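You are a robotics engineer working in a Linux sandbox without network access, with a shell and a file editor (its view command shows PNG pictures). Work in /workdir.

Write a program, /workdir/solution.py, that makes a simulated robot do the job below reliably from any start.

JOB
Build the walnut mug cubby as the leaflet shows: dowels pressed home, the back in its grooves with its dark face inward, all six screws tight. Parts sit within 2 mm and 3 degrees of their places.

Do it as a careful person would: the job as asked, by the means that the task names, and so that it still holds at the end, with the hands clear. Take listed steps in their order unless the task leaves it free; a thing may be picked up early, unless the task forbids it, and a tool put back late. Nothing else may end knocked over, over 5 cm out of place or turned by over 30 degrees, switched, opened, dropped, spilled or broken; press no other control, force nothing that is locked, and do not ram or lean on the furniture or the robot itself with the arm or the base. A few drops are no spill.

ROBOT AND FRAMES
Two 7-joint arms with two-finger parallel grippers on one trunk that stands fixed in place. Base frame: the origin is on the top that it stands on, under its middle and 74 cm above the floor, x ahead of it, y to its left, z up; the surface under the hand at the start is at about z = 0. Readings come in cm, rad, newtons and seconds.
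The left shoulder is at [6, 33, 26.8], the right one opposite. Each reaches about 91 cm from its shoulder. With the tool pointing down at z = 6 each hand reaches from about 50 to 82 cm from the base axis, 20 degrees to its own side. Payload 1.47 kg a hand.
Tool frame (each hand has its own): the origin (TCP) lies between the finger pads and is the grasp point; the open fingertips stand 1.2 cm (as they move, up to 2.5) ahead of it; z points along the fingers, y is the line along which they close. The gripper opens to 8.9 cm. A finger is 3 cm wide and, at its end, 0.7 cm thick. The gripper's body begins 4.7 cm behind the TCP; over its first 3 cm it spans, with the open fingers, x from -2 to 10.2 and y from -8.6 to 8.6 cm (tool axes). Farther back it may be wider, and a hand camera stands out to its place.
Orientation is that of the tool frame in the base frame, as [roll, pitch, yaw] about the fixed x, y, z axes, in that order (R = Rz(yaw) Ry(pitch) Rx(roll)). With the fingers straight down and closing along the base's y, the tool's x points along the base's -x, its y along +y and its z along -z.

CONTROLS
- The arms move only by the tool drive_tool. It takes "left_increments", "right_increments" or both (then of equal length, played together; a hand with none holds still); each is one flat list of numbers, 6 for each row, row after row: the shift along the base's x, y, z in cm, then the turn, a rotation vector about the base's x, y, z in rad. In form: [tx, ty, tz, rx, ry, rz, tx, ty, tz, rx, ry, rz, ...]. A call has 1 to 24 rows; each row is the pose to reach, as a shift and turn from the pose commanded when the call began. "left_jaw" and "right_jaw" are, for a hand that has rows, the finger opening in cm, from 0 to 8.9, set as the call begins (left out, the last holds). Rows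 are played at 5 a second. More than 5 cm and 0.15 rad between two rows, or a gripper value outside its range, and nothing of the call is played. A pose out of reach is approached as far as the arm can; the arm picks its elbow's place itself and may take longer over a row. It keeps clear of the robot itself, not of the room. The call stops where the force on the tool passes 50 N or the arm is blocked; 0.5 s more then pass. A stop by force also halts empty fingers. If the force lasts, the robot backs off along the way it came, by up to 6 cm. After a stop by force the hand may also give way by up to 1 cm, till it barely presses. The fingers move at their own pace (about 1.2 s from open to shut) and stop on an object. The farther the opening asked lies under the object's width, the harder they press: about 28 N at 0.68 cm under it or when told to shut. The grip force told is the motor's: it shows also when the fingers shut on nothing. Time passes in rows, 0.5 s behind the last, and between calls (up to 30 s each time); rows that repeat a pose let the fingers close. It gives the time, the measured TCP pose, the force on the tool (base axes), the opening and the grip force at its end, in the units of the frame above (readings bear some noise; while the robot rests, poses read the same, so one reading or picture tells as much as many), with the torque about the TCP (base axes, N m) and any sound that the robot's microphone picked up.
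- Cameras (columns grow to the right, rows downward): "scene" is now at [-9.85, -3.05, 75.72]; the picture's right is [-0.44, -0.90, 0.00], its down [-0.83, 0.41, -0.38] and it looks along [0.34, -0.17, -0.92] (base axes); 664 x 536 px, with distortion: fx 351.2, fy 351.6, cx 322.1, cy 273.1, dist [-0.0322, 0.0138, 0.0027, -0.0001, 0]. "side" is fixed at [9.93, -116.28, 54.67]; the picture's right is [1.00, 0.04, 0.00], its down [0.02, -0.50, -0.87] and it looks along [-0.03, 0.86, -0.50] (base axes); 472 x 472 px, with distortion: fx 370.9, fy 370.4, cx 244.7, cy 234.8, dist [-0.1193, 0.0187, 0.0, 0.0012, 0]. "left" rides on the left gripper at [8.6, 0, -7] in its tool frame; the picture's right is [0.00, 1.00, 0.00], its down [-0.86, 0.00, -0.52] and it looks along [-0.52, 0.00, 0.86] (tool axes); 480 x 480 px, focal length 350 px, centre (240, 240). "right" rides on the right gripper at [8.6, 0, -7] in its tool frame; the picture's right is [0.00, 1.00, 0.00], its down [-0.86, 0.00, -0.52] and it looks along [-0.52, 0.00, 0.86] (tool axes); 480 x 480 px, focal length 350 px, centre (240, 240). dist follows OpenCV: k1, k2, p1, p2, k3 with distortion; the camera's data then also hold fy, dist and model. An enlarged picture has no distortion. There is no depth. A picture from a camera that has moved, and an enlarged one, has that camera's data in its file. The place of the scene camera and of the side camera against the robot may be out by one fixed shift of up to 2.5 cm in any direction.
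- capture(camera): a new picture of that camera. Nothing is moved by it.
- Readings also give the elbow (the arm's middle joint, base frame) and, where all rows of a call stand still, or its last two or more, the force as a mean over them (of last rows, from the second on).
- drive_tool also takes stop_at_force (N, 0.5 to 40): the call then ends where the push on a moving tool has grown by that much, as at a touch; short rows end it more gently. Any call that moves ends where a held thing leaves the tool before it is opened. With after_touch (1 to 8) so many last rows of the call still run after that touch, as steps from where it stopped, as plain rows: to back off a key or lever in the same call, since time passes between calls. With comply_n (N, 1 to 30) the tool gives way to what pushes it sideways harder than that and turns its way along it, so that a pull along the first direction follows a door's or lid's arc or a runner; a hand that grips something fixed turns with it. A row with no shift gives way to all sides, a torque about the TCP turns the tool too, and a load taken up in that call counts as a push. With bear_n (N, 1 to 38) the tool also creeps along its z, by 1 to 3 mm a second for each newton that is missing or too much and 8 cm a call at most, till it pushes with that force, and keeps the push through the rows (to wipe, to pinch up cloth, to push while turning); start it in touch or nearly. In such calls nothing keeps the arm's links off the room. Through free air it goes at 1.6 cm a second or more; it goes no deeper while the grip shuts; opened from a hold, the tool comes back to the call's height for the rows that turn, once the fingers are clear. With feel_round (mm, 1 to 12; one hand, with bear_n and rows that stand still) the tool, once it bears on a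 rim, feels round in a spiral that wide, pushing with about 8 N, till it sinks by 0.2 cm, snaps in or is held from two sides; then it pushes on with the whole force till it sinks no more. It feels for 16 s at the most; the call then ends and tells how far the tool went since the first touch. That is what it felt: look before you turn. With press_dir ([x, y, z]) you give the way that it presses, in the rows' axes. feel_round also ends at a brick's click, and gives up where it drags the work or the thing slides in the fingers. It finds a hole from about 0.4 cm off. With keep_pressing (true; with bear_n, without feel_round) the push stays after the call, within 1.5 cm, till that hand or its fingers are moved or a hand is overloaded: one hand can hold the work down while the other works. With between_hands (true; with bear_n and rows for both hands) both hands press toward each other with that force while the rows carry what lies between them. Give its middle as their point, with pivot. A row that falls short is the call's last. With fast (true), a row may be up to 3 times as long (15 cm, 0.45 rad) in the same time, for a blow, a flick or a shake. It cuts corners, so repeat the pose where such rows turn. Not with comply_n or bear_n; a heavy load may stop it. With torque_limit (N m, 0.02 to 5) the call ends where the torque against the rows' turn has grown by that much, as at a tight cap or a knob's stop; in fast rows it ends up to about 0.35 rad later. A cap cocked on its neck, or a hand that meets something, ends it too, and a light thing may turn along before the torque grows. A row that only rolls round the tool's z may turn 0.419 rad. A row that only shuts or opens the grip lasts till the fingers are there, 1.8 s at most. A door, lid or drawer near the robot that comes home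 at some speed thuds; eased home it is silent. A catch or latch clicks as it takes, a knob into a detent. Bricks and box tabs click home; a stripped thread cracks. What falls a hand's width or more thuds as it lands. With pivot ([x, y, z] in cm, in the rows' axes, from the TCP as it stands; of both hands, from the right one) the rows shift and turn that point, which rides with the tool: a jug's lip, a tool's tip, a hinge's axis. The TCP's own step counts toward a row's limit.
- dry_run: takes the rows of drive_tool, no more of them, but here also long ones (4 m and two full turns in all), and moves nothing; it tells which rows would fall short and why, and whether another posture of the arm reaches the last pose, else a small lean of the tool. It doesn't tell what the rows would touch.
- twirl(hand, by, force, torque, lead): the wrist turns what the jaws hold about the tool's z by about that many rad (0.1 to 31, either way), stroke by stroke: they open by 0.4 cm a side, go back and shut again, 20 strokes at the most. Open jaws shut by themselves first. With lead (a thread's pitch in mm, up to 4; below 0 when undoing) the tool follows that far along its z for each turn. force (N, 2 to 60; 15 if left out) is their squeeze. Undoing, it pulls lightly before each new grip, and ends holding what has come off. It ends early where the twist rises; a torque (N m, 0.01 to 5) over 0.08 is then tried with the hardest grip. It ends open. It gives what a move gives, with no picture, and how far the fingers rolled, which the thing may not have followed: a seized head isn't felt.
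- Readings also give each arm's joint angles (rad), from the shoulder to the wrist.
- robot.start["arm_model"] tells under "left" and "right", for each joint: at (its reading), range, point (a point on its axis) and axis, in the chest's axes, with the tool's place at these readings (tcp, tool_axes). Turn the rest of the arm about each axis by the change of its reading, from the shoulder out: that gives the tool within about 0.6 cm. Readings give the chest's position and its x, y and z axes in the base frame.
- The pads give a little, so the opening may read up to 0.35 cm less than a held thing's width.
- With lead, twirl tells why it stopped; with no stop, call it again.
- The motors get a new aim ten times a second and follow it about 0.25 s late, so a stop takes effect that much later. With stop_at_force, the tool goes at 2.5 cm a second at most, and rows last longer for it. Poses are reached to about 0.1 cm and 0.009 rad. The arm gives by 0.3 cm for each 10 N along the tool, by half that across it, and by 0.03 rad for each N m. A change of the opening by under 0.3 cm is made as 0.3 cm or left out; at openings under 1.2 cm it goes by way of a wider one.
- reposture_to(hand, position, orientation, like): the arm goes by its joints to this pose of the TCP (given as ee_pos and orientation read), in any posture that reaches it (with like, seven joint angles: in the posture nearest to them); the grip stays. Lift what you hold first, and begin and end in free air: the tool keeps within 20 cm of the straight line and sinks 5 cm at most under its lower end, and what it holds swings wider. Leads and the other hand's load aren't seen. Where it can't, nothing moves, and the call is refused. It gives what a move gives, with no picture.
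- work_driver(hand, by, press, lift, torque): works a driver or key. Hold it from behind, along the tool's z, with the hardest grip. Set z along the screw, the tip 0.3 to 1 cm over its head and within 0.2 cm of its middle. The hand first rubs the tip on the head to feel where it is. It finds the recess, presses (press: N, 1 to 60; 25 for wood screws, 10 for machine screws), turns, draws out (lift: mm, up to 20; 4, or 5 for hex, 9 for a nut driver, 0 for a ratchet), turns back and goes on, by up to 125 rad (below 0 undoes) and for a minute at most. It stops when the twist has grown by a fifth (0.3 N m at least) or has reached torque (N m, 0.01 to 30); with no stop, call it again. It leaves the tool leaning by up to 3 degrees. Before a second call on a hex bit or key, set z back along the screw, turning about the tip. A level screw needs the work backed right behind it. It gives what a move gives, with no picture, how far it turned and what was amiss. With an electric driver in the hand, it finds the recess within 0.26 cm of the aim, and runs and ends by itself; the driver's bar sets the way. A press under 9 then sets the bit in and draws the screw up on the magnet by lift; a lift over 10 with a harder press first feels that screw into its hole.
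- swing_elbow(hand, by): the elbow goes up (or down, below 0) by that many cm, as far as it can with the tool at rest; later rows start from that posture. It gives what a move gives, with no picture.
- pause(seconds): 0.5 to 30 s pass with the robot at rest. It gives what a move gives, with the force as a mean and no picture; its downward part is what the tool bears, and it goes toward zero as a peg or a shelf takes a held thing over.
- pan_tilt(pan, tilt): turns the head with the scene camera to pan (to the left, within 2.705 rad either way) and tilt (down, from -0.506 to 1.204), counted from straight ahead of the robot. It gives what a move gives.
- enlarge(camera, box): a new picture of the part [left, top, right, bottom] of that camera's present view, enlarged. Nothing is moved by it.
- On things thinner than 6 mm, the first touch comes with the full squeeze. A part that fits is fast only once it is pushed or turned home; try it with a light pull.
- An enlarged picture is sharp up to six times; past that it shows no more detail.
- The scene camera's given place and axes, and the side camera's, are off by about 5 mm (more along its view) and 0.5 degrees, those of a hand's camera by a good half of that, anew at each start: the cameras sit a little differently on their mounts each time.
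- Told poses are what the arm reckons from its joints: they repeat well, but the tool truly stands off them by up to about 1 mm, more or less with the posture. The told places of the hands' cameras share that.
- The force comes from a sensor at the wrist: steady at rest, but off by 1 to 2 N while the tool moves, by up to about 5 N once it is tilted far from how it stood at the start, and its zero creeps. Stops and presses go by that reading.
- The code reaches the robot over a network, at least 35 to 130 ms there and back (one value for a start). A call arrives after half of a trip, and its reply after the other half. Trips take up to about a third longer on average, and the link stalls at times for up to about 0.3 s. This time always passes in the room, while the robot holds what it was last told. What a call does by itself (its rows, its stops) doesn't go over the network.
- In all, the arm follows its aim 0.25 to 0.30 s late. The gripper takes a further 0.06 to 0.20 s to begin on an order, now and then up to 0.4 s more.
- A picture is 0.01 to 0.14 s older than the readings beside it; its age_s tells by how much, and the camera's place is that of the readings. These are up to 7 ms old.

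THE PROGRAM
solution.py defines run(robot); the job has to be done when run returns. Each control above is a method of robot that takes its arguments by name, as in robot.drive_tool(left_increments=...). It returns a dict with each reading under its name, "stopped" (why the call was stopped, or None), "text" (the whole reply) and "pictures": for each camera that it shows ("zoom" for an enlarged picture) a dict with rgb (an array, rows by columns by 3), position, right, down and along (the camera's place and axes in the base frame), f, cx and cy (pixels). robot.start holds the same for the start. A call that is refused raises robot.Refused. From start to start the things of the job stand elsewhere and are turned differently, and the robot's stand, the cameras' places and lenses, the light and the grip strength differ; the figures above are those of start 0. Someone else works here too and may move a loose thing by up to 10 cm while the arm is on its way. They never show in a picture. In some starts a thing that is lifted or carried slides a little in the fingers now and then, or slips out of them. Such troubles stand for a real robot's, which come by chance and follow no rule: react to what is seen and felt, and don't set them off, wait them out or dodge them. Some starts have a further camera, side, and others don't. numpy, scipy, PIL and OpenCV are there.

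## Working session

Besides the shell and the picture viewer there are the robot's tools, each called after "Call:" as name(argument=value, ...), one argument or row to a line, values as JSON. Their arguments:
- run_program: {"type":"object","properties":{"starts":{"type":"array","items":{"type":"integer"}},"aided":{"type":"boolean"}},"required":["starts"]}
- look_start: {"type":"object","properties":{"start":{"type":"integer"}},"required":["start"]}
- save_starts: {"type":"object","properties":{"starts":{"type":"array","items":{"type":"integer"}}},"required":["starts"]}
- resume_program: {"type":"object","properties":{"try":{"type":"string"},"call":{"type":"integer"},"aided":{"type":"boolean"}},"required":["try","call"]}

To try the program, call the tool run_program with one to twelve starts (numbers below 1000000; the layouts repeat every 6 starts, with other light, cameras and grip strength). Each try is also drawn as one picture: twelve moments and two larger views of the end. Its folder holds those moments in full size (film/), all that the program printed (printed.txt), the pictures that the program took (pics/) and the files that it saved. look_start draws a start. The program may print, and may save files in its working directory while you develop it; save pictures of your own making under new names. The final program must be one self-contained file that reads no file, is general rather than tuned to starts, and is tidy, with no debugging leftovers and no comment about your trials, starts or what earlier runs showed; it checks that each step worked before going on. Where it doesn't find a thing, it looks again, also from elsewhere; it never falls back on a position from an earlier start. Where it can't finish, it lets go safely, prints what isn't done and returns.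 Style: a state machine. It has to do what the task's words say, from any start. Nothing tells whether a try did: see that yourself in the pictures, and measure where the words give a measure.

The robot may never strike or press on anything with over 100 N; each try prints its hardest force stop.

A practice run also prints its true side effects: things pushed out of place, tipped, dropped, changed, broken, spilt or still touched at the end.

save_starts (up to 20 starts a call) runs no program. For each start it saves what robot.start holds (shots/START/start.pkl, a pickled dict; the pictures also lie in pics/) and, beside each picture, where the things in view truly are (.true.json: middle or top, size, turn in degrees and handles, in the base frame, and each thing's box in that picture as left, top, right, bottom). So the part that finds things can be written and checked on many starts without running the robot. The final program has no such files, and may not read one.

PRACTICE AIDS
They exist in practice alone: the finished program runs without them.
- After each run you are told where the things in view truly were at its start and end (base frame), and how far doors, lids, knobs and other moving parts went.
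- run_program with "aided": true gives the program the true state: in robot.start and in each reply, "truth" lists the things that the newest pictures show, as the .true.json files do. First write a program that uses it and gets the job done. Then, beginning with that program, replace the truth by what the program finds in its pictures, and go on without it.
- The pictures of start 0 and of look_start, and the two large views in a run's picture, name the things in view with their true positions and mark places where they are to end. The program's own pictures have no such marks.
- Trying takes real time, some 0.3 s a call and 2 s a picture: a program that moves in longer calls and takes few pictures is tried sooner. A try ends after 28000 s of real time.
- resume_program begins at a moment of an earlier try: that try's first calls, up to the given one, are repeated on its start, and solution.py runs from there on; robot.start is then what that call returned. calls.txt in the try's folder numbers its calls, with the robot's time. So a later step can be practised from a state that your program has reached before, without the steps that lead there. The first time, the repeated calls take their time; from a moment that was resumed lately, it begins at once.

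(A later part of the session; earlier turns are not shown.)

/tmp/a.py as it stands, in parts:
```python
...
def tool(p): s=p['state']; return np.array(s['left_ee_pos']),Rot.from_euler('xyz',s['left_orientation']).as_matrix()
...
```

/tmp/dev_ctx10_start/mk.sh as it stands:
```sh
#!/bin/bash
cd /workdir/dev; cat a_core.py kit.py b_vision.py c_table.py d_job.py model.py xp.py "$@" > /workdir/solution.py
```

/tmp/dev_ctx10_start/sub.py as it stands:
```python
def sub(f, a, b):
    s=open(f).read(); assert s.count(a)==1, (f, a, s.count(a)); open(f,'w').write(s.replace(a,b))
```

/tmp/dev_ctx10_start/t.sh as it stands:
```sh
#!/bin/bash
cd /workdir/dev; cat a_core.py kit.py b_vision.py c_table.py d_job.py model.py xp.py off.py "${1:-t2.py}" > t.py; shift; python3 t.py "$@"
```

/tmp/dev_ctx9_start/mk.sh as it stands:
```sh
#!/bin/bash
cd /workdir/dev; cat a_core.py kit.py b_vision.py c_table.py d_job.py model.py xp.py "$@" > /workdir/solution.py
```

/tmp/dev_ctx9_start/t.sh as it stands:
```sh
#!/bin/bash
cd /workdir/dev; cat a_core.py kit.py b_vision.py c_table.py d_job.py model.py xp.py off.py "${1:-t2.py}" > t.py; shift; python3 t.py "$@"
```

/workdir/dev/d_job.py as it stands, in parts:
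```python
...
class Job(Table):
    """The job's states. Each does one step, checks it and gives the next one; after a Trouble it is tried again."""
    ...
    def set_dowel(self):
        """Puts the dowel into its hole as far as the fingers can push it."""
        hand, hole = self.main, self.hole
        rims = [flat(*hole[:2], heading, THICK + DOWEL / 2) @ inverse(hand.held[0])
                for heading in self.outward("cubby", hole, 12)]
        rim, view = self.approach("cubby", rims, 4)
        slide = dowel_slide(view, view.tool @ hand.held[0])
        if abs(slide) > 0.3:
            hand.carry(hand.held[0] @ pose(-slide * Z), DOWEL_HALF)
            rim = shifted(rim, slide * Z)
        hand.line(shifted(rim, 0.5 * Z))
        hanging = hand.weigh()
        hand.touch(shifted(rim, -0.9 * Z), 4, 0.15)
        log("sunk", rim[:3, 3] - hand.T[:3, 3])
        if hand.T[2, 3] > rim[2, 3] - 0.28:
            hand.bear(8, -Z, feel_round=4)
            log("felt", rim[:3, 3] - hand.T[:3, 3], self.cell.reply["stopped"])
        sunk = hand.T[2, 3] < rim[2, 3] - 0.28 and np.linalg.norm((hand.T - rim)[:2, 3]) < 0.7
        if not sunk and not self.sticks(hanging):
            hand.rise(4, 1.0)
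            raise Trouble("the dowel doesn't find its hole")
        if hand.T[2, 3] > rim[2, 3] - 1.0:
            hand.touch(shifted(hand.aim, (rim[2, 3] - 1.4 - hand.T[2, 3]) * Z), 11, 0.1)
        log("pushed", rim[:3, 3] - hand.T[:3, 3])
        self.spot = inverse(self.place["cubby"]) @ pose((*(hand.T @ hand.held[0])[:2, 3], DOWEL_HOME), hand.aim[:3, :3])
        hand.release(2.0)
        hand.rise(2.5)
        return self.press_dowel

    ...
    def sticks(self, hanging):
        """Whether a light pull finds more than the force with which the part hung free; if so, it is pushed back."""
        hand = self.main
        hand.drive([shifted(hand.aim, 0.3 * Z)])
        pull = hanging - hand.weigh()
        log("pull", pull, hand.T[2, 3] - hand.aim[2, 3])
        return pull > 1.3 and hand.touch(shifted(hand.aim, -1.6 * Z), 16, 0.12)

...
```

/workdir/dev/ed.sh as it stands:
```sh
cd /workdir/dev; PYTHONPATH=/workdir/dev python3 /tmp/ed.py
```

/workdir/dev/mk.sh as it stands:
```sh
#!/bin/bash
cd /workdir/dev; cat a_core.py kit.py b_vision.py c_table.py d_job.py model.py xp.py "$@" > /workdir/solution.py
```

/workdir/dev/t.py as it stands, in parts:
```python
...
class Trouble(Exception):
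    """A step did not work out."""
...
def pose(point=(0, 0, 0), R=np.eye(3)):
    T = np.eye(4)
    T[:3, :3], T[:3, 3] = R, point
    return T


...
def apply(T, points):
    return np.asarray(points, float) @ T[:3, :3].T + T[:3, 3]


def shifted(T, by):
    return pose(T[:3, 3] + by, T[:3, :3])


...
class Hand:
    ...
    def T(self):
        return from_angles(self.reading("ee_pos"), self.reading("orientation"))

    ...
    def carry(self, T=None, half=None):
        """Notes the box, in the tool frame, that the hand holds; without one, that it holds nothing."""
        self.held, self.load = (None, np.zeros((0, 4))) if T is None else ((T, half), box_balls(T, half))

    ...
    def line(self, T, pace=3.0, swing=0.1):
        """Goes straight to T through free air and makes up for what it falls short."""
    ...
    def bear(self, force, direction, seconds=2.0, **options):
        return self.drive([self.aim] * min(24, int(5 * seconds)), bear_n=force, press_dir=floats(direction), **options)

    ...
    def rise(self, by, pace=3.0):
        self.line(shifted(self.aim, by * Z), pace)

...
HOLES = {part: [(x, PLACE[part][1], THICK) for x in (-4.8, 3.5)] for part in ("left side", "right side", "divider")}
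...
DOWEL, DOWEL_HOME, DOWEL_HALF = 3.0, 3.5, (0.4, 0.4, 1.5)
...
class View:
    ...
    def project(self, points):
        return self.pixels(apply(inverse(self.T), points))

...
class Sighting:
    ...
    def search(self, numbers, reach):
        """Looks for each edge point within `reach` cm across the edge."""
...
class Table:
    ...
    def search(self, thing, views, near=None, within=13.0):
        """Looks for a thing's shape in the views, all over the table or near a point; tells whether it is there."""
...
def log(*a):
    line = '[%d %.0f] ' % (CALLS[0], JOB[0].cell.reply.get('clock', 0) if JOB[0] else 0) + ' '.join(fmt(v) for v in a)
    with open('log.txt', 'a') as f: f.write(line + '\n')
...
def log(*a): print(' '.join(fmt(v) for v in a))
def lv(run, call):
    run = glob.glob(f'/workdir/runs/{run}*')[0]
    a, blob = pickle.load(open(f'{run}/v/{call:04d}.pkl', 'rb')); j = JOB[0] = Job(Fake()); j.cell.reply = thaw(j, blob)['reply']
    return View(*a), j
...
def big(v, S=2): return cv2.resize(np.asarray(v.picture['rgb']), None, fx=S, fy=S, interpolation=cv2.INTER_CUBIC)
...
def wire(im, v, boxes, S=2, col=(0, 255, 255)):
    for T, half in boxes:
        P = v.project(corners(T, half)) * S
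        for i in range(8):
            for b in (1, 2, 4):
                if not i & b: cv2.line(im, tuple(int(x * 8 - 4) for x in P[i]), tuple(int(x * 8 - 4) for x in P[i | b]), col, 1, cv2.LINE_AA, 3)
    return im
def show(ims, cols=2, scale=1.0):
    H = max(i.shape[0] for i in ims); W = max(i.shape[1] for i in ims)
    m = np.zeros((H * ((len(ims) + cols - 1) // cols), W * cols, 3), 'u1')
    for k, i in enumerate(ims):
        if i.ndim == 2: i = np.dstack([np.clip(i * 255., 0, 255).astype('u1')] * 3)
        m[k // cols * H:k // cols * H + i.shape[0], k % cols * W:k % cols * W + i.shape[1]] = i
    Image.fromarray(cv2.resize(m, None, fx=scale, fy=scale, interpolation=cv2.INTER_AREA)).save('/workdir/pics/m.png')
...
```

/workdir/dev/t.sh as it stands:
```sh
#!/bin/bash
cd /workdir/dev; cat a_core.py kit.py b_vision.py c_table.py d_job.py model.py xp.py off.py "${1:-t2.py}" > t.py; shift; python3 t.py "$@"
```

```bash
cd /workdir/dev; python3 - <<'E'
import re,textwrap
s=open('d_job.py').read()
m=re.search(r'    def set_dowel\(self\):.*?return self.press_dowel\n',s,re.S).group(0)
m=textwrap.dedent(m)
m=m.replace("    hand.line(shifted(rim, 0.5 * Z))\n","    if self.tries == 1: rim = shifted(rim, self.place['cubby'][:3, 1] * -1.5 * np.sign(hole[1] + .01))\n    hand.line(shifted(rim, 0.5 * Z))\n")
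m=m.replace("    if hand.T[2, 3] > rim[2, 3] - 0.28:\n","    if self.tries == 1 or len(self.filled) % 2:\n")
m=m.replace("    if not sunk and","    log('was sunk', sunk); sunk = False\n    if not sunk and")
open('e2.py','w').write(m+'''
Job.set_dowel = set_dowel
def nxt(s):
    for s.hole in sum(HOLES.values(), [])[:4]:
        if s.hole not in s.filled: return s.fetch_dowel
    return s.finish
Job.next_step = nxt
''')
E
cat e2.py | head -40; ./mk.sh e2.py
```

```text
def set_dowel(self):
    """Puts the dowel into its hole as far as the fingers can push it."""
    hand, hole = self.main, self.hole
    rims = [flat(*hole[:2], heading, THICK + DOWEL / 2) @ inverse(hand.held[0])
            for heading in self.outward("cubby", hole, 12)]
    rim, view = self.approach("cubby", rims, 4)
    slide = dowel_slide(view, view.tool @ hand.held[0])
    if abs(slide) > 0.3:
        hand.carry(hand.held[0] @ pose(-slide * Z), DOWEL_HALF)
        rim = shifted(rim, slide * Z)
    if self.tries == 1: rim = shifted(rim, self.place['cubby'][:3, 1] * -1.5 * np.sign(hole[1] + .01))
    hand.line(shifted(rim, 0.5 * Z))
    hanging = hand.weigh()
    hand.touch(shifted(rim, -0.9 * Z), 4, 0.15)
    log("sunk", rim[:3, 3] - hand.T[:3, 3])
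    if self.tries == 1 or len(self.filled) % 2:
        hand.bear(8, -Z, feel_round=4)
        log("felt", rim[:3, 3] - hand.T[:3, 3], self.cell.reply["stopped"])
    sunk = hand.T[2, 3] < rim[2, 3] - 0.28 and np.linalg.norm((hand.T - rim)[:2, 3]) < 0.7
    log('was sunk', sunk); sunk = False
    if not sunk and not self.sticks(hanging):
        hand.rise(4, 1.0)
        raise Trouble("the dowel doesn't find its hole")
    if hand.T[2, 3] > rim[2, 3] - 1.0:
        hand.touch(shifted(hand.aim, (rim[2, 3] - 1.4 - hand.T[2, 3]) * Z), 11, 0.1)
    log("pushed", rim[:3, 3] - hand.T[:3, 3])
    self.spot = inverse(self.place["cubby"]) @ pose((*(hand.T @ hand.held[0])[:2, 3], DOWEL_HOME), hand.aim[:3, :3])
    hand.release(2.0)
    hand.rise(2.5)
    return self.press_dowel

Job.set_dowel = set_dowel
def nxt(s):
    for s.hole in sum(HOLES.values(), [])[:4]:
        if s.hole not in s.filled: return s.fetch_dowel
    return s.finish
Job.next_step = nxt
```

Call:
run_program(
  starts=[84,83,76],
)

```text
start 84: the program ran to its end; ended at 516 s after 259 calls; force stops 0; side effects: none; picture: runs/076_start84/film.png
truly, at the start (base frame, cm): cubby bottom middle [20.5, -34.8, 0.8], turned -89.0 degrees; cubby side middle [26.2, 17.7, 8.3], turned 8.0 degrees; cubby side middle [27.8, 6.8, 8.3], turned 8.0 degrees; cubby divider middle [27.0, 12.2, 7.7], turned 8.0 degrees; cubby back middle [28.6, 1.6, 10.5], turned 8.0 degrees; cubby top middle [25.4, 23.6, 8.3], turned 8.0 degrees; wooden dowel middle [8.0, -61.6, 3.0], turned -119.0 degrees; wooden dowel middle [6.5, -64.2, 3.0], turned -119.0 degrees; wooden dowel middle [2.1, -72.1, 3.0], turned -119.0 degrees; wooden dowel middle [0.6, -74.7, 3.0], turned -119.0 degrees; wood screw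 middle [10.6, -63.1, 2.3], turned -119.0 degrees; wood screw middle [9.2, -65.7, 2.3], turned -119.0 degrees; wooden dowel middle [7.7, -68.3, 3.0], turned -119.0 degrees; wooden dowel middle [6.2, -70.9, 3.0], turned -119.0 degrees; electric cross screwdriver middle [30.9, -74.3, 15.9], turned -90.0 degrees; cross screwdriver middle [31.0, -65.9, 10.1], turned -90.0 degrees
truly, at the end (base frame, cm): cubby bottom middle [27.1, -23.2, 0.8], turned -92.0 degrees; cubby side middle [26.2, 17.7, 8.3], turned 8.0 degrees; cubby side middle [27.8, 6.8, 8.3], turned 8.0 degrees; cubby divider middle [27.0, 12.2, 7.7], turned 8.0 degrees; cubby back middle [28.6, 1.6, 10.5], turned 8.0 degrees; cubby top middle [25.4, 23.6, 8.3], turned 8.0 degrees; wooden dowel middle [22.8, -6.9, 2.0], turned 32.0 degrees; wooden dowel middle [48.2, -70.2, 0.4], turned 139.0 degrees; wood screw middle [5.1, -66.9, 2.3], turned -119.0 degrees; wood screw middle [3.6, -69.5, 2.3], turned -119.0 degrees; wooden dowel middle [2.1, -72.1, 3.0], turned -119.0 degrees; wooden dowel middle [0.6, -74.7, 3.0], turned -119.0 degrees; wood screw middle [10.6, -63.1, 2.3], turned -119.0 degrees; wood screw middle [9.2, -65.8, 2.3], turned -119.0 degrees; wooden dowel middle [7.7, -68.3, 3.0], turned -119.0 degrees; wooden dowel middle [6.2, -70.9, 3.0], turned -119.0 degrees
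truly, parts that move: way bar (green end pushed in: it drives in; red: o slides from -5 (shut) to 5 (open) mm: 5 at the start, 5 to 5 on the way, 5 at the end
set_dowel: the dowel doesn't find its hole
set_dowel: the dowel doesn't find its hole
set_dowel: the dowel doesn't find its hole
set_dowel: the dowel doesn't find its hole
set_dowel: the dowel doesn't find its hole
set_dowel: the dowel doesn't find its hole
set_dowel: the dowel doesn't find its hole
Not done: 5 dowels and 6 screws; boards not in place: left side, right side, divider, back, top.

start 83: the program ran to its end; ended at 310 s after 194 calls; force stops 0; side effects: none; picture: runs/076_start83/film.png
truly, at the start (base frame, cm): cubby bottom middle [21.4, 25.7, 0.8], turned -96.0 degrees; cubby side middle [24.2, 73.5, 8.3], turned 17.0 degrees; cubby side middle [27.4, 63.0, 8.3], turned 17.0 degrees; cubby divider middle [25.8, 68.2, 7.7], turned 17.0 degrees; cubby back middle [28.9, 57.9, 10.5], turned 17.0 degrees; cubby top middle [22.5, 79.3, 8.3], turned 17.0 degrees; wooden dowel middle [11.6, -2.9, 3.0], turned -82.0 degrees; wooden dowel middle [12.0, -5.9, 3.0], turned -82.0 degrees; wooden dowel middle [13.3, -14.8, 3.0], turned -82.0 degrees; wooden dowel middle [13.8, -17.8, 3.0], turned -82.0 degrees; wooden dowel middle [15.4, -8.4, 3.0], turned -82.0 degrees; wooden dowel middle [15.9, -11.4, 3.0], turned -82.0 degrees; cross screwdriver middle [31.0, -5.9, 10.1], turned -90.0 degrees; electric cross screwdriver middle [30.9, -14.3, 15.9], turned -90.0 degrees; way bar (green end pushed in: it drives in; red: o middle [30.4, -14.3, 10.8], slid to 0.5 (shut -0.5, open 0.5); leaflet middle [54.7, 22.4, 13.3], turned -106.0 degrees
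truly, at the end (base frame, cm): cubby bottom middle [28.7, 24.0, 0.8], turned -84.0 degrees; cubby side middle [24.2, 73.5, 8.3], turned 17.0 degrees; cubby side middle [27.4, 63.0, 8.3], turned 17.0 degrees; cubby divider middle [25.8, 68.2, 7.7], turned 17.0 degrees; cubby back middle [28.9, 57.9, 10.5], turned 17.0 degrees; cubby top middle [22.5, 79.3, 8.3], turned 17.0 degrees; wooden dowel middle [21.8, 3.2, 0.4], turned 107.0 degrees; wooden dowel middle [12.0, -5.9, 3.0], turned -82.0 degrees; wood screw middle [12.4, -8.9, 2.3], turned -82.0 degrees; wood screw middle [12.9, -11.9, 2.3], turned -82.0 degrees; wooden dowel middle [13.3, -14.8, 3.0], turned -82.0 degrees; wooden dowel middle [13.8, -17.8, 3.0], turned -82.0 degrees; wood screw middle [14.5, -2.5, 2.3], turned -82.0 degrees; wood screw middle [14.9, -5.5, 2.3], turned -81.0 degrees; wooden dowel middle [15.4, -8.4, 3.0], turned -82.0 degrees; wooden dowel middle [15.8, -11.4, 3.0], turned -82.0 degrees
truly, parts that move: way bar (green end pushed in: it drives in; red: o slides from -5 (shut) to 5 (open) mm: 5 at the start, 5 to 5 on the way, 5 at the end
set_dowel: the dowel doesn't find its hole
set_dowel: the dowel doesn't find its hole
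set_dowel: the dowel doesn't find its hole
set_dowel: the dowel doesn't find its hole
set_dowel: the dowel doesn't find its hole
set_dowel: the dowel doesn't find its hole
Not done: 6 dowels and 6 screws; boards not in place: left side, right side, divider, back, top.

start 76: the program ran to its end; ended at 484 s after 259 calls; force stops 1, the hardest at 50 N; side effects: none; picture: runs/076_start76/film.png
truly, at the start (base frame, cm): cubby bottom middle [23.8, 29.5, 0.8], turned -89.0 degrees; cubby side middle [21.8, 70.6, 8.3], turned 8.0 degrees; cubby side middle [23.3, 59.7, 8.3], turned 8.0 degrees; cubby divider middle [22.5, 65.1, 7.7], turned 8.0 degrees; cubby back middle [24.0, 54.4, 10.5], turned 8.0 degrees; cubby top middle [21.0, 76.5, 8.3], turned 8.0 degrees; wooden dowel middle [10.8, -1.3, 3.0], turned -104.0 degrees; wooden dowel middle [8.6, -10.0, 3.0], turned -104.0 degrees; wooden dowel middle [7.8, -12.9, 3.0], turned -104.0 degrees; wooden dowel middle [13.0, -4.9, 3.0], turned -104.0 degrees; wooden dowel middle [12.2, -7.8, 3.0], turned -104.0 degrees; cross screwdriver middle [31.0, -5.9, 10.1], turned -90.0 degrees; electric cross screwdriver middle [30.9, -14.3, 15.9], turned -90.0 degrees; way bar (green end pushed in: it drives in; red: o middle [30.4, -14.3, 10.8], slid to 0.5 (shut -0.5, open 0.5); tool block middle [31.0, -10.0, 3.5], turned -90.0 degrees; electric cross screwdriver shaft middle [31.0, -14.3, 5.5], turned to -0.0 degrees (shut 0.0, open 360.0)
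truly, at the end (base frame, cm): cubby bottom middle [29.6, 24.5, 0.8], turned -93.0 degrees; cubby side middle [21.8, 70.6, 8.3], turned 8.0 degrees; cubby side middle [23.3, 59.7, 8.3], turned 8.0 degrees; cubby divider middle [22.5, 65.1, 7.7], turned 8.0 degrees; cubby back middle [24.0, 54.4, 10.5], turned 8.0 degrees; cubby top middle [21.0, 76.5, 8.3], turned 8.0 degrees; wooden dowel middle [25.7, 41.0, 2.0], turned -44.0 degrees; wooden dowel middle [56.4, -20.3, 0.4], turned 124.0 degrees; wood screw middle [10.1, -4.1, 2.3], turned -104.0 degrees; wood screw middle [9.4, -7.0, 2.3], turned -105.0 degrees; wooden dowel middle [8.6, -9.9, 3.0], turned -105.0 degrees; wooden dowel middle [7.8, -12.8, 3.0], turned -104.0 degrees; wood screw middle [14.6, 1.0, 2.3], turned -104.0 degrees; wood screw middle [13.8, -1.9, 2.3], turned -104.0 degrees; wooden dowel middle [13.0, -4.9, 3.0], turned -104.0 degrees; wooden dowel middle [12.2, -7.8, 3.0], turned -103.0 degrees
truly, parts that move: way bar (green end pushed in: it drives in; red: o slides from -5 (shut) to 5 (open) mm: 5 at the start, 5 to 5 on the way, 5 at the end; electric cross screwdriver shaft turns from 0 (shut) to 360 (open) degrees: -0 at the start, -0 to -0 on the way, -0 at the end
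set_dowel: the dowel doesn't find its hole
set_dowel: the dowel doesn't find its hole
set_dowel: the dowel doesn't find its hole
set_dowel: the dowel doesn't find its hole
set_dowel: the dowel doesn't find its hole
set_dowel: the dowel doesn't find its hole
set_dowel: the dowel doesn't find its hole
set_dowel: the dowel doesn't find its hole
set_dowel: the dowel doesn't find its hole
Not done: 5 dowels and 6 screws; boards not in place: left side, right side, divider, back, top.
```

```bash
cd /workdir/runs; for d in 076_*; do echo $d; grep -E "sunk|felt|pull|pushed|pressed|TROUBLE|SOUND|track cubby" $d/log.txt | cut -c1-70 | tail -n +3 | paste -sd' ' | sed 's/\[[0-9]* [0-9]*\] //g; s/share [0-9.]* \[[^]]*\]//g' | fold -w 220; done
```

```text
076_start76
track cubby [-0.105  0.103 -0.13 ]  d track cubby [-0.021  0.012 -0.038]   track cubby [ 0.014 -0.026  0.028]   track cubby [-0.003 -0.032  0.043]  sunk [-0.025 -0.079  0.05 ] felt [ 0.235 -0.429  0.47 ] None was sunk Tr
ue pull 0 -0.2 TROUBLE set_dowel the dowel doesn't find its hole None track cubby [0.031 0.017 0.077]  do sunk [-0.127  0.022 -0.2  ] was sunk False pull 0.1 0 TROUBLE set_dowel the dowel doesn't find its hole None track
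 cubby [-0.014  0.037 -0.007]  sunk [ 0.091 -0.031 -0.23 ] was sunk False pull 0.1 0.03 TROUBLE set_dowel the dowel doesn't find its hole None track cubby [ 0.007 -0.019 -0.013]  sunk [0.032 0.021 0.48 ] was sunk True pu
ll 2.7 -0.1 pushed [-0.038  0.001  0.72 ] pressed -0.121 [-4.6 -0.7 28.8] None track cubby [ 0.003  0.084 -0.259]  sunk [ 0.038 -0.015  0.05 ] felt [-0.032 -0.435  0.49 ] None was sunk True pull -0.2 -0.21 TROUBLE set_do
wel the dowel doesn't find its hole None track cubby [-0.07   0.058  0.232]  sunk [-0.074 -0.002  0.52 ] felt [-0.164 -0.372  1.28 ] stopped in row 10 (left hand): i was sunk True pull -0.1 0.08 TROUBLE set_dowel the dow
el doesn't find its hole None track cubby [-0.094 -0.158  0.244]  sunk [-0.016  0.035  0.94 ] felt [ 0.164 -0.265  1.97 ] stopped in row 10 (left hand): i was sunk True pull 0.1 -0.06 TROUBLE set_dowel the dowel doesn't 
find its hole None track cubby [ 0.411  0.196 -1.301]  sunk [-0.008 -0.01   0.93 ] felt [1.122 0.19  1.87 ] None was sunk False pull -1.2 -0.26 TROUBLE set_dowel the dowel doesn't find its hole None track cubby [ 0.161 -
0.067 -0.433]  sunk [-0.006  0.021  0.93 ] felt [-0.216  0.051  1.86 ] None was sunk True pull 0 -0.07 TROUBLE set_dowel the dowel doesn't find its hole None track cubby [ 0.274  0.092 -0.805]  sunk [-0.023 -0.03   0.9  
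] felt [ 0.587 -0.13   1.97 ] stopped in row 10 (left hand): t was sunk True pull -0.1 0.01 TROUBLE set_dowel the dowel doesn't find its hole None
076_start83
track cubby [ 0.007 -0.114 -0.127]  d track cubby [ 1.162  0.264 -3.425]  do track cubby [-0.563 -0.151 -1.555]   track cubby [-0.155 -0.098 -0.01 ]  dou sunk [-0.058 -0.013  0.22 ] felt [-0.298  0.097  0.68 ] None was s
unk True pull -0.6 -0.27 TROUBLE set_dowel the dowel doesn't find its hole None track cubby [-0.058  0.003  0.17 ]  dou sunk [-0.016  0.008  0.65 ] was sunk True pull -0.3 0.02 TROUBLE set_dowel the dowel doesn't find it
s hole None track cubby [0.02  0.018 0.007]  doubt [0.019 sunk [ 0.02  -0.023  0.64 ] was sunk True pull 0.1 0.01 TROUBLE set_dowel the dowel doesn't find its hole None track cubby [-0.009 -0.011 -0.003]  dou sunk [-0.01
7  0.036  0.64 ] was sunk True pull 0 0.01 TROUBLE set_dowel the dowel doesn't find its hole None track cubby [ 0.009 -0.028 -0.002]  dou sunk [-0.035 -0.071  0.66 ] was sunk True pull -0.2 0.01 TROUBLE set_dowel the dow
el doesn't find its hole None track cubby [-0.009  0.022 -0.015]  dou sunk [-0.012  0.052  0.65 ] was sunk True pull 0 0.02 TROUBLE set_dowel the dowel doesn't find its hole None
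076_start84
track cubby [-0.062  0.203  0.275]   track cubby [ 0.232  0.21  -2.192]   track cubby [ 0.031 -0.048 -0.591]   track cubby [-0.665 -0.048 -1.854]   track cubby [ 0.044 -0.006  0.061]  doubt [0. sunk [0.032 0.043 0.03 ] f
elt [-0.138 -0.267  0.54 ] None was sunk True pull 0.5 -0.19 TROUBLE set_dowel the dowel doesn't find its hole None track cubby [ 0.047  0.022 -0.084]  doubt [0. sunk [-0.013 -0.079  0.37 ] was sunk True pull 3 0.01 push
ed [-0.023 -0.069  0.9  ] pressed -0.242 [-1.8 -1.1 25.3] None track cubby [-0.232 -0.081  0.911]  sunk [-0.034 -0.001  0.05 ] felt [-0.434 -0.081  0.52 ] None was sunk True pull -0.7 -0.3 TROUBLE set_dowel the dowel doe
sn't find its hole None track cubby [-0.058  0.068  0.194]  sunk [-0.041 -0.069  0.53 ] felt [0.239 0.011 1.09 ] stopped in row 10 (right hand): it  was sunk True pull 0.1 0.01 TROUBLE set_dowel the dowel doesn't find it
s hole None track cubby [-0.037 -0.018  0.082]  sunk [ 0.009 -0.031  0.92 ] felt [-0.701 -0.331  1.83 ] None was sunk False pull 0.2 -0.29 TROUBLE set_dowel the dowel doesn't find its hole None track cubby [ 0.062 -0.018
 -0.158]  sunk [-0.015 -0.011  0.91 ] felt [-0.065 -0.021  1.86 ] None was sunk True pull 0.5 -0.23 TROUBLE set_dowel the dowel doesn't find its hole None track cubby [0.013 0.012 0.021]  do sunk [-0.078 -0.027  0.89 ] f
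elt [-0.138  0.033  1.83 ] None was sunk True pull 0.4 -0.11 TROUBLE set_dowel the dowel doesn't find its hole None track cubby [ 0.05  -0.001 -0.171]  sunk [-0.039 -0.001  0.9  ] felt [-0.149  0.079  1.86 ] None was sun
k True pull 0.2 -0.2 TROUBLE set_dowel the dowel doesn't find its hole None
```

```bash
cd /workdir/runs; for d in 076_*; do echo $d; grep -E "dowel slide|sunk \[" $d/log.txt | sed 's/\] dowel slide/ /; s/\[[0-9]* [0-9]*\] sunk//' | paste - - | cut -c1-90; done; cd ../dev; cat > t2.py <<'E'
import re
ims=[]
for run,ks in (('076_start83',(0,1)),('076_start76',(0,1,5)),('076_start84',(3,))):
    L=[int(re.match(r'\[(\d+)',l).group(1)) for l in open(f'/workdir/runs/{run}/log.txt') if 'dowel slide' in l]
    for k in ks:
        v,j=lv(run,L[k]); T=v.tool@j.main.held[0]
        im=wire(big(v,4),v,[(T,DOWEL_HALF)],4); c=(v.project(apply(T,[(0,0,-.5)]))[0]*4).astype(int)
        ims.append(im[c[1]-200:c[1]+200,c[0]-200:c[0]+200])
show(ims,3)
E
./t.sh t2.py
```

```text
076_start76
[125 190  0.04 0.597	 [-0.025 -0.079  0.05 ]
[137 220  -0.7 1.01	 [-0.127  0.022 -0.2  ]
[146 231  6.66e-16 0.911	 [ 0.091 -0.031 -0.23 ]
[155 242  0.02 0.663	 [0.032 0.021 0.48 ]
[186 292  0.04 0.444	 [ 0.038 -0.015  0.05 ]
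[198 323  0.7 0.0898	 [-0.074 -0.002  0.52 ]
[210 346  1.42 0.124	 [-0.016  0.035  0.94 ]
[220 370  1.38 0.0758	 [-0.008 -0.01   0.93 ]
[231 401  1.18 0.0732	 [-0.006  0.021  0.93 ]
[242 431  1.1 0.0867	 [-0.023 -0.03   0.9  ]
076_start83
[125 190  -0.1 0.609	 [-0.058 -0.013  0.22 ]
[137 220  0.98 0.0675	 [-0.016  0.008  0.65 ]
[147 234  0.66 0.0367	 [ 0.02  -0.023  0.64 ]
[157 247  0.66 0.0514	 [-0.017  0.036  0.64 ]
[166 259  1.1 0.0567	 [-0.035 -0.071  0.66 ]
[175 271  0.72 0.0595	 [-0.012  0.052  0.65 ]
076_start84
[133 216  6.66e-16 0.961	 [0.032 0.043 0.03 ]
[144 246  -0.6 1.19	 [-0.013 -0.079  0.37 ]
[181 308  0.04 0.826	 [-0.034 -0.001  0.05 ]
[192 337  0.42 0.0732	 [-0.041 -0.069  0.53 ]
[203 360  0.72 0.0629	 [ 0.009 -0.031  0.92 ]
[215 391  0.78 0.0692	 [-0.015 -0.011  0.91 ]
[227 423  0.82 0.079	 [-0.078 -0.027  0.89 ]
[239 456  0.96 0.0602	 [-0.039 -0.001  0.9  ]
```

View /workdir/pics/m.png

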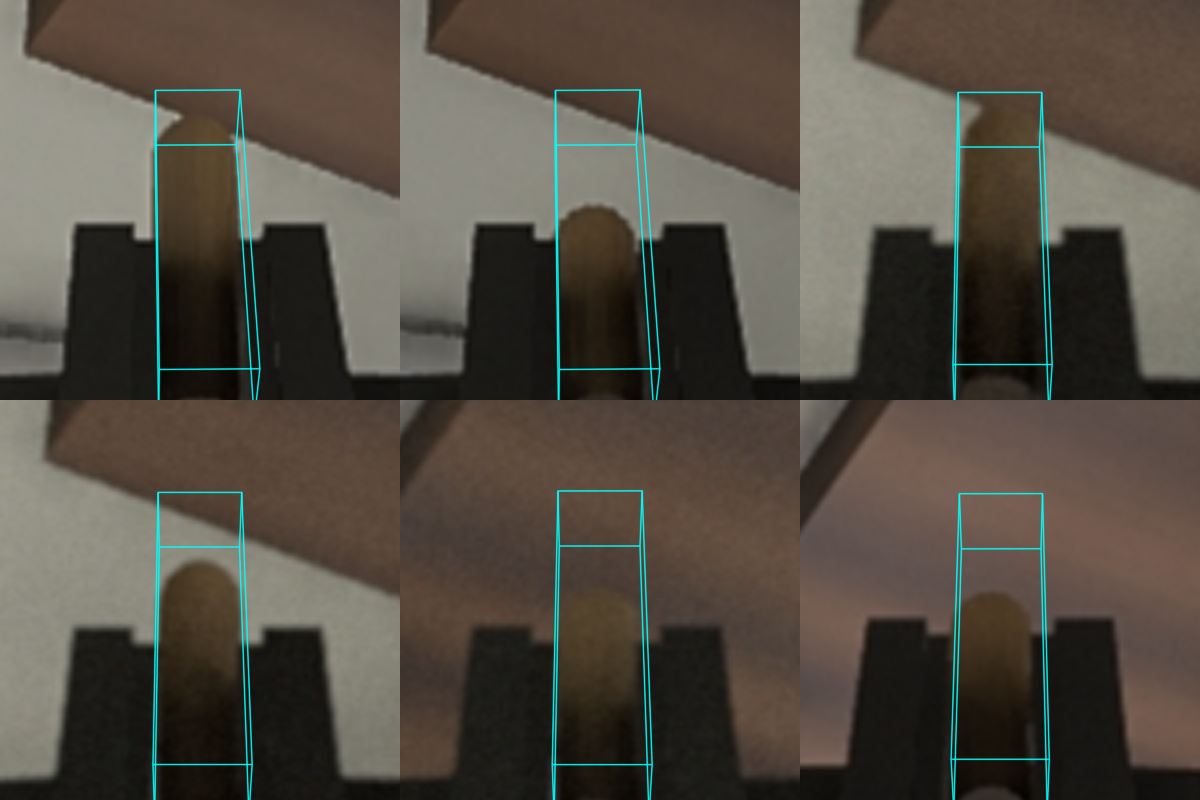

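```bash
cd /workdir/dev; cat > /tmp/ed.py <<'E'
from sub import sub
sub('d_job.py', '''        if hand.T[2, 3] > rim[2, 3] - 0.28:
            hand.bear(8, -Z, feel_round=4)
            log("felt", rim[:3, 3] - hand.T[:3, 3], self.cell.reply["stopped"])
        sunk = hand.T[2, 3] < rim[2, 3] - 0.28 and np.linalg.norm((hand.T - rim)[:2, 3]) < 0.7
        if not sunk and not self.sticks(hanging):
            hand.rise(4, 1.0)
            raise Trouble("the dowel doesn't find its hole")
''', '''        if hand.T[2, 3] > rim[2, 3] - 0.28 and not self.sticks(hanging):
            felt, depth = hand.bear(8, -Z, feel_round=4) or "", (rim - hand.T)[2, 3]
            log("felt", rim[:3, 3] - hand.T[:3, 3], felt[30:60])
            if "sank" not in felt and depth < 0.8 and not self.sticks(hanging):
                hand.carry(hand.held[0] @ pose(depth * Z), DOWEL_HALF)  # feeling round pushes it up in the fingers
                hand.rise(4, 1.0)
                raise Trouble("the dowel doesn't find its hole")
''')
E
./ed.sh; cat > mke2.py <<'E'
import re,textwrap
s=open('d_job.py').read()
m=re.search(r'    def set_dowel\(self\):.*?return self.press_dowel\n',s,re.S).group(0)
m=textwrap.dedent(m)
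m=m.replace("    hand.line(shifted(rim, 0.5 * Z))\n","    off = [(.2, 0), (0, .2), (-.12, .05), (-.3, 0), (.05, -.13), (1.5, 0)][len(self.filled)]\n    if self.tries == 1: rim = shifted(rim, self.place['cubby'][:3, :2] @ off); log('offset', off)\n    hand.line(shifted(rim, 0.5 * Z))\n")
open('e2.py','w').write(m+'''
Job.set_dowel = set_dowel
def nxt(s):
    for s.hole in sum(HOLES.values(), []):
        if s.hole not in s.filled: return s.fetch_dowel
    return s.finish
Job.next_step = nxt
''')
E
python3 mke2.py; ./mk.sh e2.py
```

```text
(no output)
```

Call:
run_program(
  starts=[84,83,76,79],
)

```text
start 84: the program ran to its end; ended at 336 s after 211 calls; force stops 0; side effects: none; picture: runs/077_start84/film.png
truly, at the start (base frame, cm): cubby bottom middle [20.5, -34.8, 0.8], turned -89.0 degrees; cubby side middle [26.2, 17.7, 8.3], turned 8.0 degrees; cubby side middle [27.8, 6.8, 8.3], turned 8.0 degrees; cubby divider middle [27.0, 12.2, 7.7], turned 8.0 degrees; cubby back middle [28.6, 1.6, 10.5], turned 8.0 degrees; cubby top middle [25.4, 23.6, 8.3], turned 8.0 degrees; wooden dowel middle [8.0, -61.6, 3.0], turned -119.0 degrees; wooden dowel middle [6.5, -64.2, 3.0], turned -119.0 degrees; wooden dowel middle [2.1, -72.1, 3.0], turned -119.0 degrees; wooden dowel middle [0.6, -74.7, 3.0], turned -119.0 degrees; wood screw middle [10.6, -63.1, 2.3], turned -119.0 degrees; wood screw middle [9.2, -65.7, 2.3], turned -119.0 degrees; wooden dowel middle [7.7, -68.3, 3.0], turned -119.0 degrees; wooden dowel middle [6.2, -70.9, 3.0], turned -119.0 degrees; electric cross screwdriver middle [30.9, -74.3, 15.9], turned -90.0 degrees; cross screwdriver middle [31.0, -65.9, 10.1], turned -90.0 degrees
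truly, at the end (base frame, cm): cubby bottom middle [27.1, -23.1, 0.8], turned -94.0 degrees; cubby side middle [26.2, 17.7, 8.3], turned 8.0 degrees; cubby side middle [27.8, 6.8, 8.3], turned 8.0 degrees; cubby divider middle [27.0, 12.2, 7.7], turned 8.0 degrees; cubby back middle [28.6, 1.6, 10.5], turned 8.0 degrees; cubby top middle [25.4, 23.6, 8.3], turned 8.0 degrees; wooden dowel middle [22.5, -6.4, 2.0], turned 81.0 degrees; wooden dowel middle [6.5, -64.3, 3.0], turned -119.0 degrees; wood screw middle [5.1, -66.9, 2.3], turned -119.0 degrees; wood screw middle [3.6, -69.5, 2.3], turned -119.0 degrees; wooden dowel middle [2.1, -72.1, 3.0], turned -119.0 degrees; wooden dowel middle [0.6, -74.7, 3.0], turned -119.0 degrees; wood screw middle [10.6, -63.1, 2.3], turned -119.0 degrees; wood screw middle [9.2, -65.8, 2.3], turned -119.0 degrees; wooden dowel middle [7.7, -68.3, 3.0], turned -119.0 degrees; wooden dowel middle [6.2, -70.9, 3.0], turned -119.0 degrees
truly, parts that move: way bar (green end pushed in: it drives in; red: o slides from -5 (shut) to 5 (open) mm: 5 at the start, 5 to 5 on the way, 5 at the end
set_dowel: the dowel doesn't find its hole
press_dowel: the dowel isn't home
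press_dowel: the dowel isn't home
press_dowel: the dowel isn't home
press_dowel: the dowel isn't home
press_dowel: the dowel isn't home
press_dowel: the dowel isn't home
Not done: 6 dowels and 6 screws; boards not in place: left side, right side, divider, back, top.

start 83: the program ran to its end; ended at 604 s after 376 calls; force stops 0; side effects: none; picture: runs/077_start83/film.png
truly, at the start (base frame, cm): cubby bottom middle [21.4, 25.7, 0.8], turned -96.0 degrees; cubby side middle [24.2, 73.5, 8.3], turned 17.0 degrees; cubby side middle [27.4, 63.0, 8.3], turned 17.0 degrees; cubby divider middle [25.8, 68.2, 7.7], turned 17.0 degrees; cubby back middle [28.9, 57.9, 10.5], turned 17.0 degrees; cubby top middle [22.5, 79.3, 8.3], turned 17.0 degrees; wooden dowel middle [11.6, -2.9, 3.0], turned -82.0 degrees; wooden dowel middle [12.0, -5.9, 3.0], turned -82.0 degrees; wooden dowel middle [13.3, -14.8, 3.0], turned -82.0 degrees; wooden dowel middle [13.8, -17.8, 3.0], turned -82.0 degrees; wooden dowel middle [15.4, -8.4, 3.0], turned -82.0 degrees; wooden dowel middle [15.9, -11.4, 3.0], turned -82.0 degrees; cross screwdriver middle [31.0, -5.9, 10.1], turned -90.0 degrees; electric cross screwdriver middle [30.9, -14.3, 15.9], turned -90.0 degrees; way bar (green end pushed in: it drives in; red: o middle [30.4, -14.3, 10.8], slid to 0.5 (shut -0.5, open 0.5); leaflet middle [54.7, 22.4, 13.3], turned -106.0 degrees
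truly, at the end (base frame, cm): cubby bottom middle [26.4, 25.3, 0.8], turned -85.0 degrees; cubby side middle [24.2, 73.5, 8.3], turned 17.0 degrees; cubby side middle [27.4, 63.0, 8.3], turned 17.0 degrees; cubby divider middle [25.8, 68.2, 7.7], turned 17.0 degrees; cubby back middle [28.9, 57.9, 10.5], turned 17.0 degrees; cubby top middle [22.5, 79.3, 8.3], turned 17.0 degrees; wooden dowel middle [20.2, 41.1, 2.0], turned 46.0 degrees; wooden dowel middle [28.5, 41.8, 2.0], turned 5.0 degrees; wood screw middle [12.5, -8.9, 2.3], turned -82.0 degrees; wood screw middle [12.9, -11.8, 2.3], turned -82.0 degrees; wooden dowel middle [21.6, 24.9, 2.0], turned -23.0 degrees; wooden dowel middle [30.7, 25.2, 2.0], turned 85.0 degrees; wood screw middle [14.6, -2.5, 2.3], turned -82.0 degrees; wood screw middle [15.0, -5.4, 2.3], turned -82.0 degrees; wooden dowel middle [23.1, 8.8, 2.0], turned -29.0 degrees; wooden dowel middle [31.3, 9.5, 2.0], turned -45.0 degrees
truly, parts that move: way bar (green end pushed in: it drives in; red: o slides from -5 (shut) to 5 (open) mm: 5 at the start, 5 to 5 on the way, 5 at the end
press_dowel: the dowel isn't home
set_dowel: the dowel doesn't find its hole
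press_dowel: the dowel isn't home
press_dowel: the dowel isn't home
press_dowel: the dowel isn't home
press_dowel: the dowel isn't home
press_dowel: the dowel isn't home
press_dowel: the dowel isn't home
Not done: 1 dowels and 6 screws; boards not in place: left side, right side, divider, back, top.

start 76: the program ran to its end; ended at 540 s after 321 calls; force stops 0; side effects: none; picture: runs/077_start76/film.png
truly, at the start (base frame, cm): cubby bottom middle [23.8, 29.5, 0.8], turned -89.0 degrees; cubby side middle [21.8, 70.6, 8.3], turned 8.0 degrees; cubby side middle [23.3, 59.7, 8.3], turned 8.0 degrees; cubby divider middle [22.5, 65.1, 7.7], turned 8.0 degrees; cubby back middle [24.0, 54.4, 10.5], turned 8.0 degrees; cubby top middle [21.0, 76.5, 8.3], turned 8.0 degrees; wooden dowel middle [10.8, -1.3, 3.0], turned -104.0 degrees; wooden dowel middle [8.6, -10.0, 3.0], turned -104.0 degrees; wooden dowel middle [7.8, -12.9, 3.0], turned -104.0 degrees; wooden dowel middle [13.0, -4.9, 3.0], turned -104.0 degrees; wooden dowel middle [12.2, -7.8, 3.0], turned -104.0 degrees; cross screwdriver middle [31.0, -5.9, 10.1], turned -90.0 degrees; electric cross screwdriver middle [30.9, -14.3, 15.9], turned -90.0 degrees; way bar (green end pushed in: it drives in; red: o middle [30.4, -14.3, 10.8], slid to 0.5 (shut -0.5, open 0.5); tool block middle [31.0, -10.0, 3.5], turned -90.0 degrees; electric cross screwdriver shaft middle [31.0, -14.3, 5.5], turned to -0.0 degrees (shut 0.0, open 360.0)
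truly, at the end (base frame, cm): cubby bottom middle [26.1, 26.0, 0.8], turned -90.0 degrees; cubby side middle [21.8, 70.6, 8.3], turned 8.0 degrees; cubby side middle [23.3, 59.7, 8.3], turned 8.0 degrees; cubby divider middle [22.5, 65.1, 7.7], turned 8.0 degrees; cubby back middle [24.0, 54.4, 10.5], turned 8.0 degrees; cubby top middle [21.0, 76.5, 8.3], turned 8.0 degrees; wooden dowel middle [21.4, 42.2, 2.0], turned -53.0 degrees; wooden dowel middle [29.7, 42.2, 2.0], turned -59.0 degrees; wood screw middle [10.1, -4.1, 2.3], turned -104.0 degrees; wood screw middle [9.4, -7.0, 2.3], turned -104.0 degrees; wooden dowel middle [21.3, 26.0, 2.0], turned -26.0 degrees; wooden dowel middle [30.4, 26.3, 2.0], turned -120.0 degrees; wood screw middle [14.5, 1.0, 2.3], turned -104.0 degrees; wood screw middle [13.7, -1.9, 2.3], turned -105.0 degrees; wooden dowel middle [21.3, 9.8, 2.0], turned -32.0 degrees; wooden dowel middle [29.6, 9.8, 2.0], turned -52.0 degrees
truly, parts that move: way bar (green end pushed in: it drives in; red: o slides from -5 (shut) to 5 (open) mm: 5 at the start, 5 to 5 on the way, 5 at the end; electric cross screwdriver shaft turns from 0 (shut) to 360 (open) degrees: -0 at the start, -0 to -0 on the way, -0 at the end
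set_dowel: the dowel doesn't find its hole
press_dowel: the dowel isn't home
press_dowel: the dowel isn't home
press_dowel: the dowel isn't home
press_dowel: the dowel isn't home
press_dowel: the dowel isn't home
press_dowel: the dowel isn't home
Not done: 1 dowels and 6 screws; boards not in place: left side, right side, divider, back, top.

start 79: the program ran to its end; ended at 445 s after 281 calls; force stops 0; side effects: none; picture: runs/077_start79/film.png
truly, at the start (base frame, cm): cubby bottom middle [22.3, 27.4, 0.8], turned -90.0 degrees; cubby side middle [26.8, 73.3, 8.3], turned 5.0 degrees; cubby side middle [27.8, 62.3, 8.3], turned 5.0 degrees; cubby divider middle [27.3, 67.8, 7.7], turned 5.0 degrees; cubby back middle [28.3, 57.1, 10.5], turned 5.0 degrees; cubby top middle [26.2, 79.2, 8.3], turned 5.0 degrees; wooden dowel middle [8.1, -9.9, 3.0], turned -95.0 degrees; wooden dowel middle [7.8, -12.9, 3.0], turned -95.0 degrees; cross screwdriver middle [31.0, -5.9, 10.1], turned -90.0 degrees; electric cross screwdriver middle [30.9, -14.3, 15.9], turned -90.0 degrees; way bar (green end pushed in: it drives in; red: o middle [30.4, -14.3, 10.8], slid to 0.5 (shut -0.5, open 0.5); leaflet middle [58.1, 22.5, 13.3], turned -99.0 degrees; tool block middle [31.0, -10.0, 3.5], turned -90.0 degrees; board holder middle [27.3, 68.3, 2.0], turned -85.0 degrees
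truly, at the end (base frame, cm): cubby bottom middle [27.8, 24.0, 0.8], turned -92.0 degrees; cubby side middle [26.8, 73.3, 8.3], turned 5.0 degrees; cubby side middle [27.8, 62.3, 8.3], turned 5.0 degrees; cubby divider middle [27.3, 67.8, 7.7], turned 5.0 degrees; cubby back middle [28.3, 57.1, 10.5], turned 5.0 degrees; cubby top middle [26.2, 79.2, 8.3], turned 5.0 degrees; wooden dowel middle [23.4, 40.3, 2.0], turned -61.0 degrees; wooden dowel middle [31.7, 40.1, 2.0], turned -86.0 degrees; wood screw middle [8.5, -3.9, 2.3], turned -95.0 degrees; wood screw middle [8.2, -6.9, 2.3], turned -95.0 degrees; wooden dowel middle [8.0, -9.9, 3.0], turned -95.0 degrees; wooden dowel middle [7.8, -12.9, 3.0], turned -95.0 degrees; wood screw middle [11.9, 1.8, 2.3], turned -95.0 degrees; wood screw middle [11.7, -1.2, 2.3], turned -94.0 degrees; wooden dowel middle [22.5, 7.9, 2.0], turned -30.0 degrees; wooden dowel middle [30.8, 8.1, 2.0], turned 59.0 degrees
truly, parts that move: way bar (green end pushed in: it drives in; red: o slides from -5 (shut) to 5 (open) mm: 5 at the start, 5 to 5 on the way, 5 at the end
set_dowel: the dowel doesn't find its hole
press_dowel: the dowel isn't home
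press_dowel: the dowel isn't home
press_dowel: the dowel isn't home
press_dowel: the dowel isn't home
press_dowel: the dowel isn't home
press_dowel: the dowel isn't home
Not done: 3 dowels and 6 screws; boards not in place: left side, right side, divider, back, top.
```

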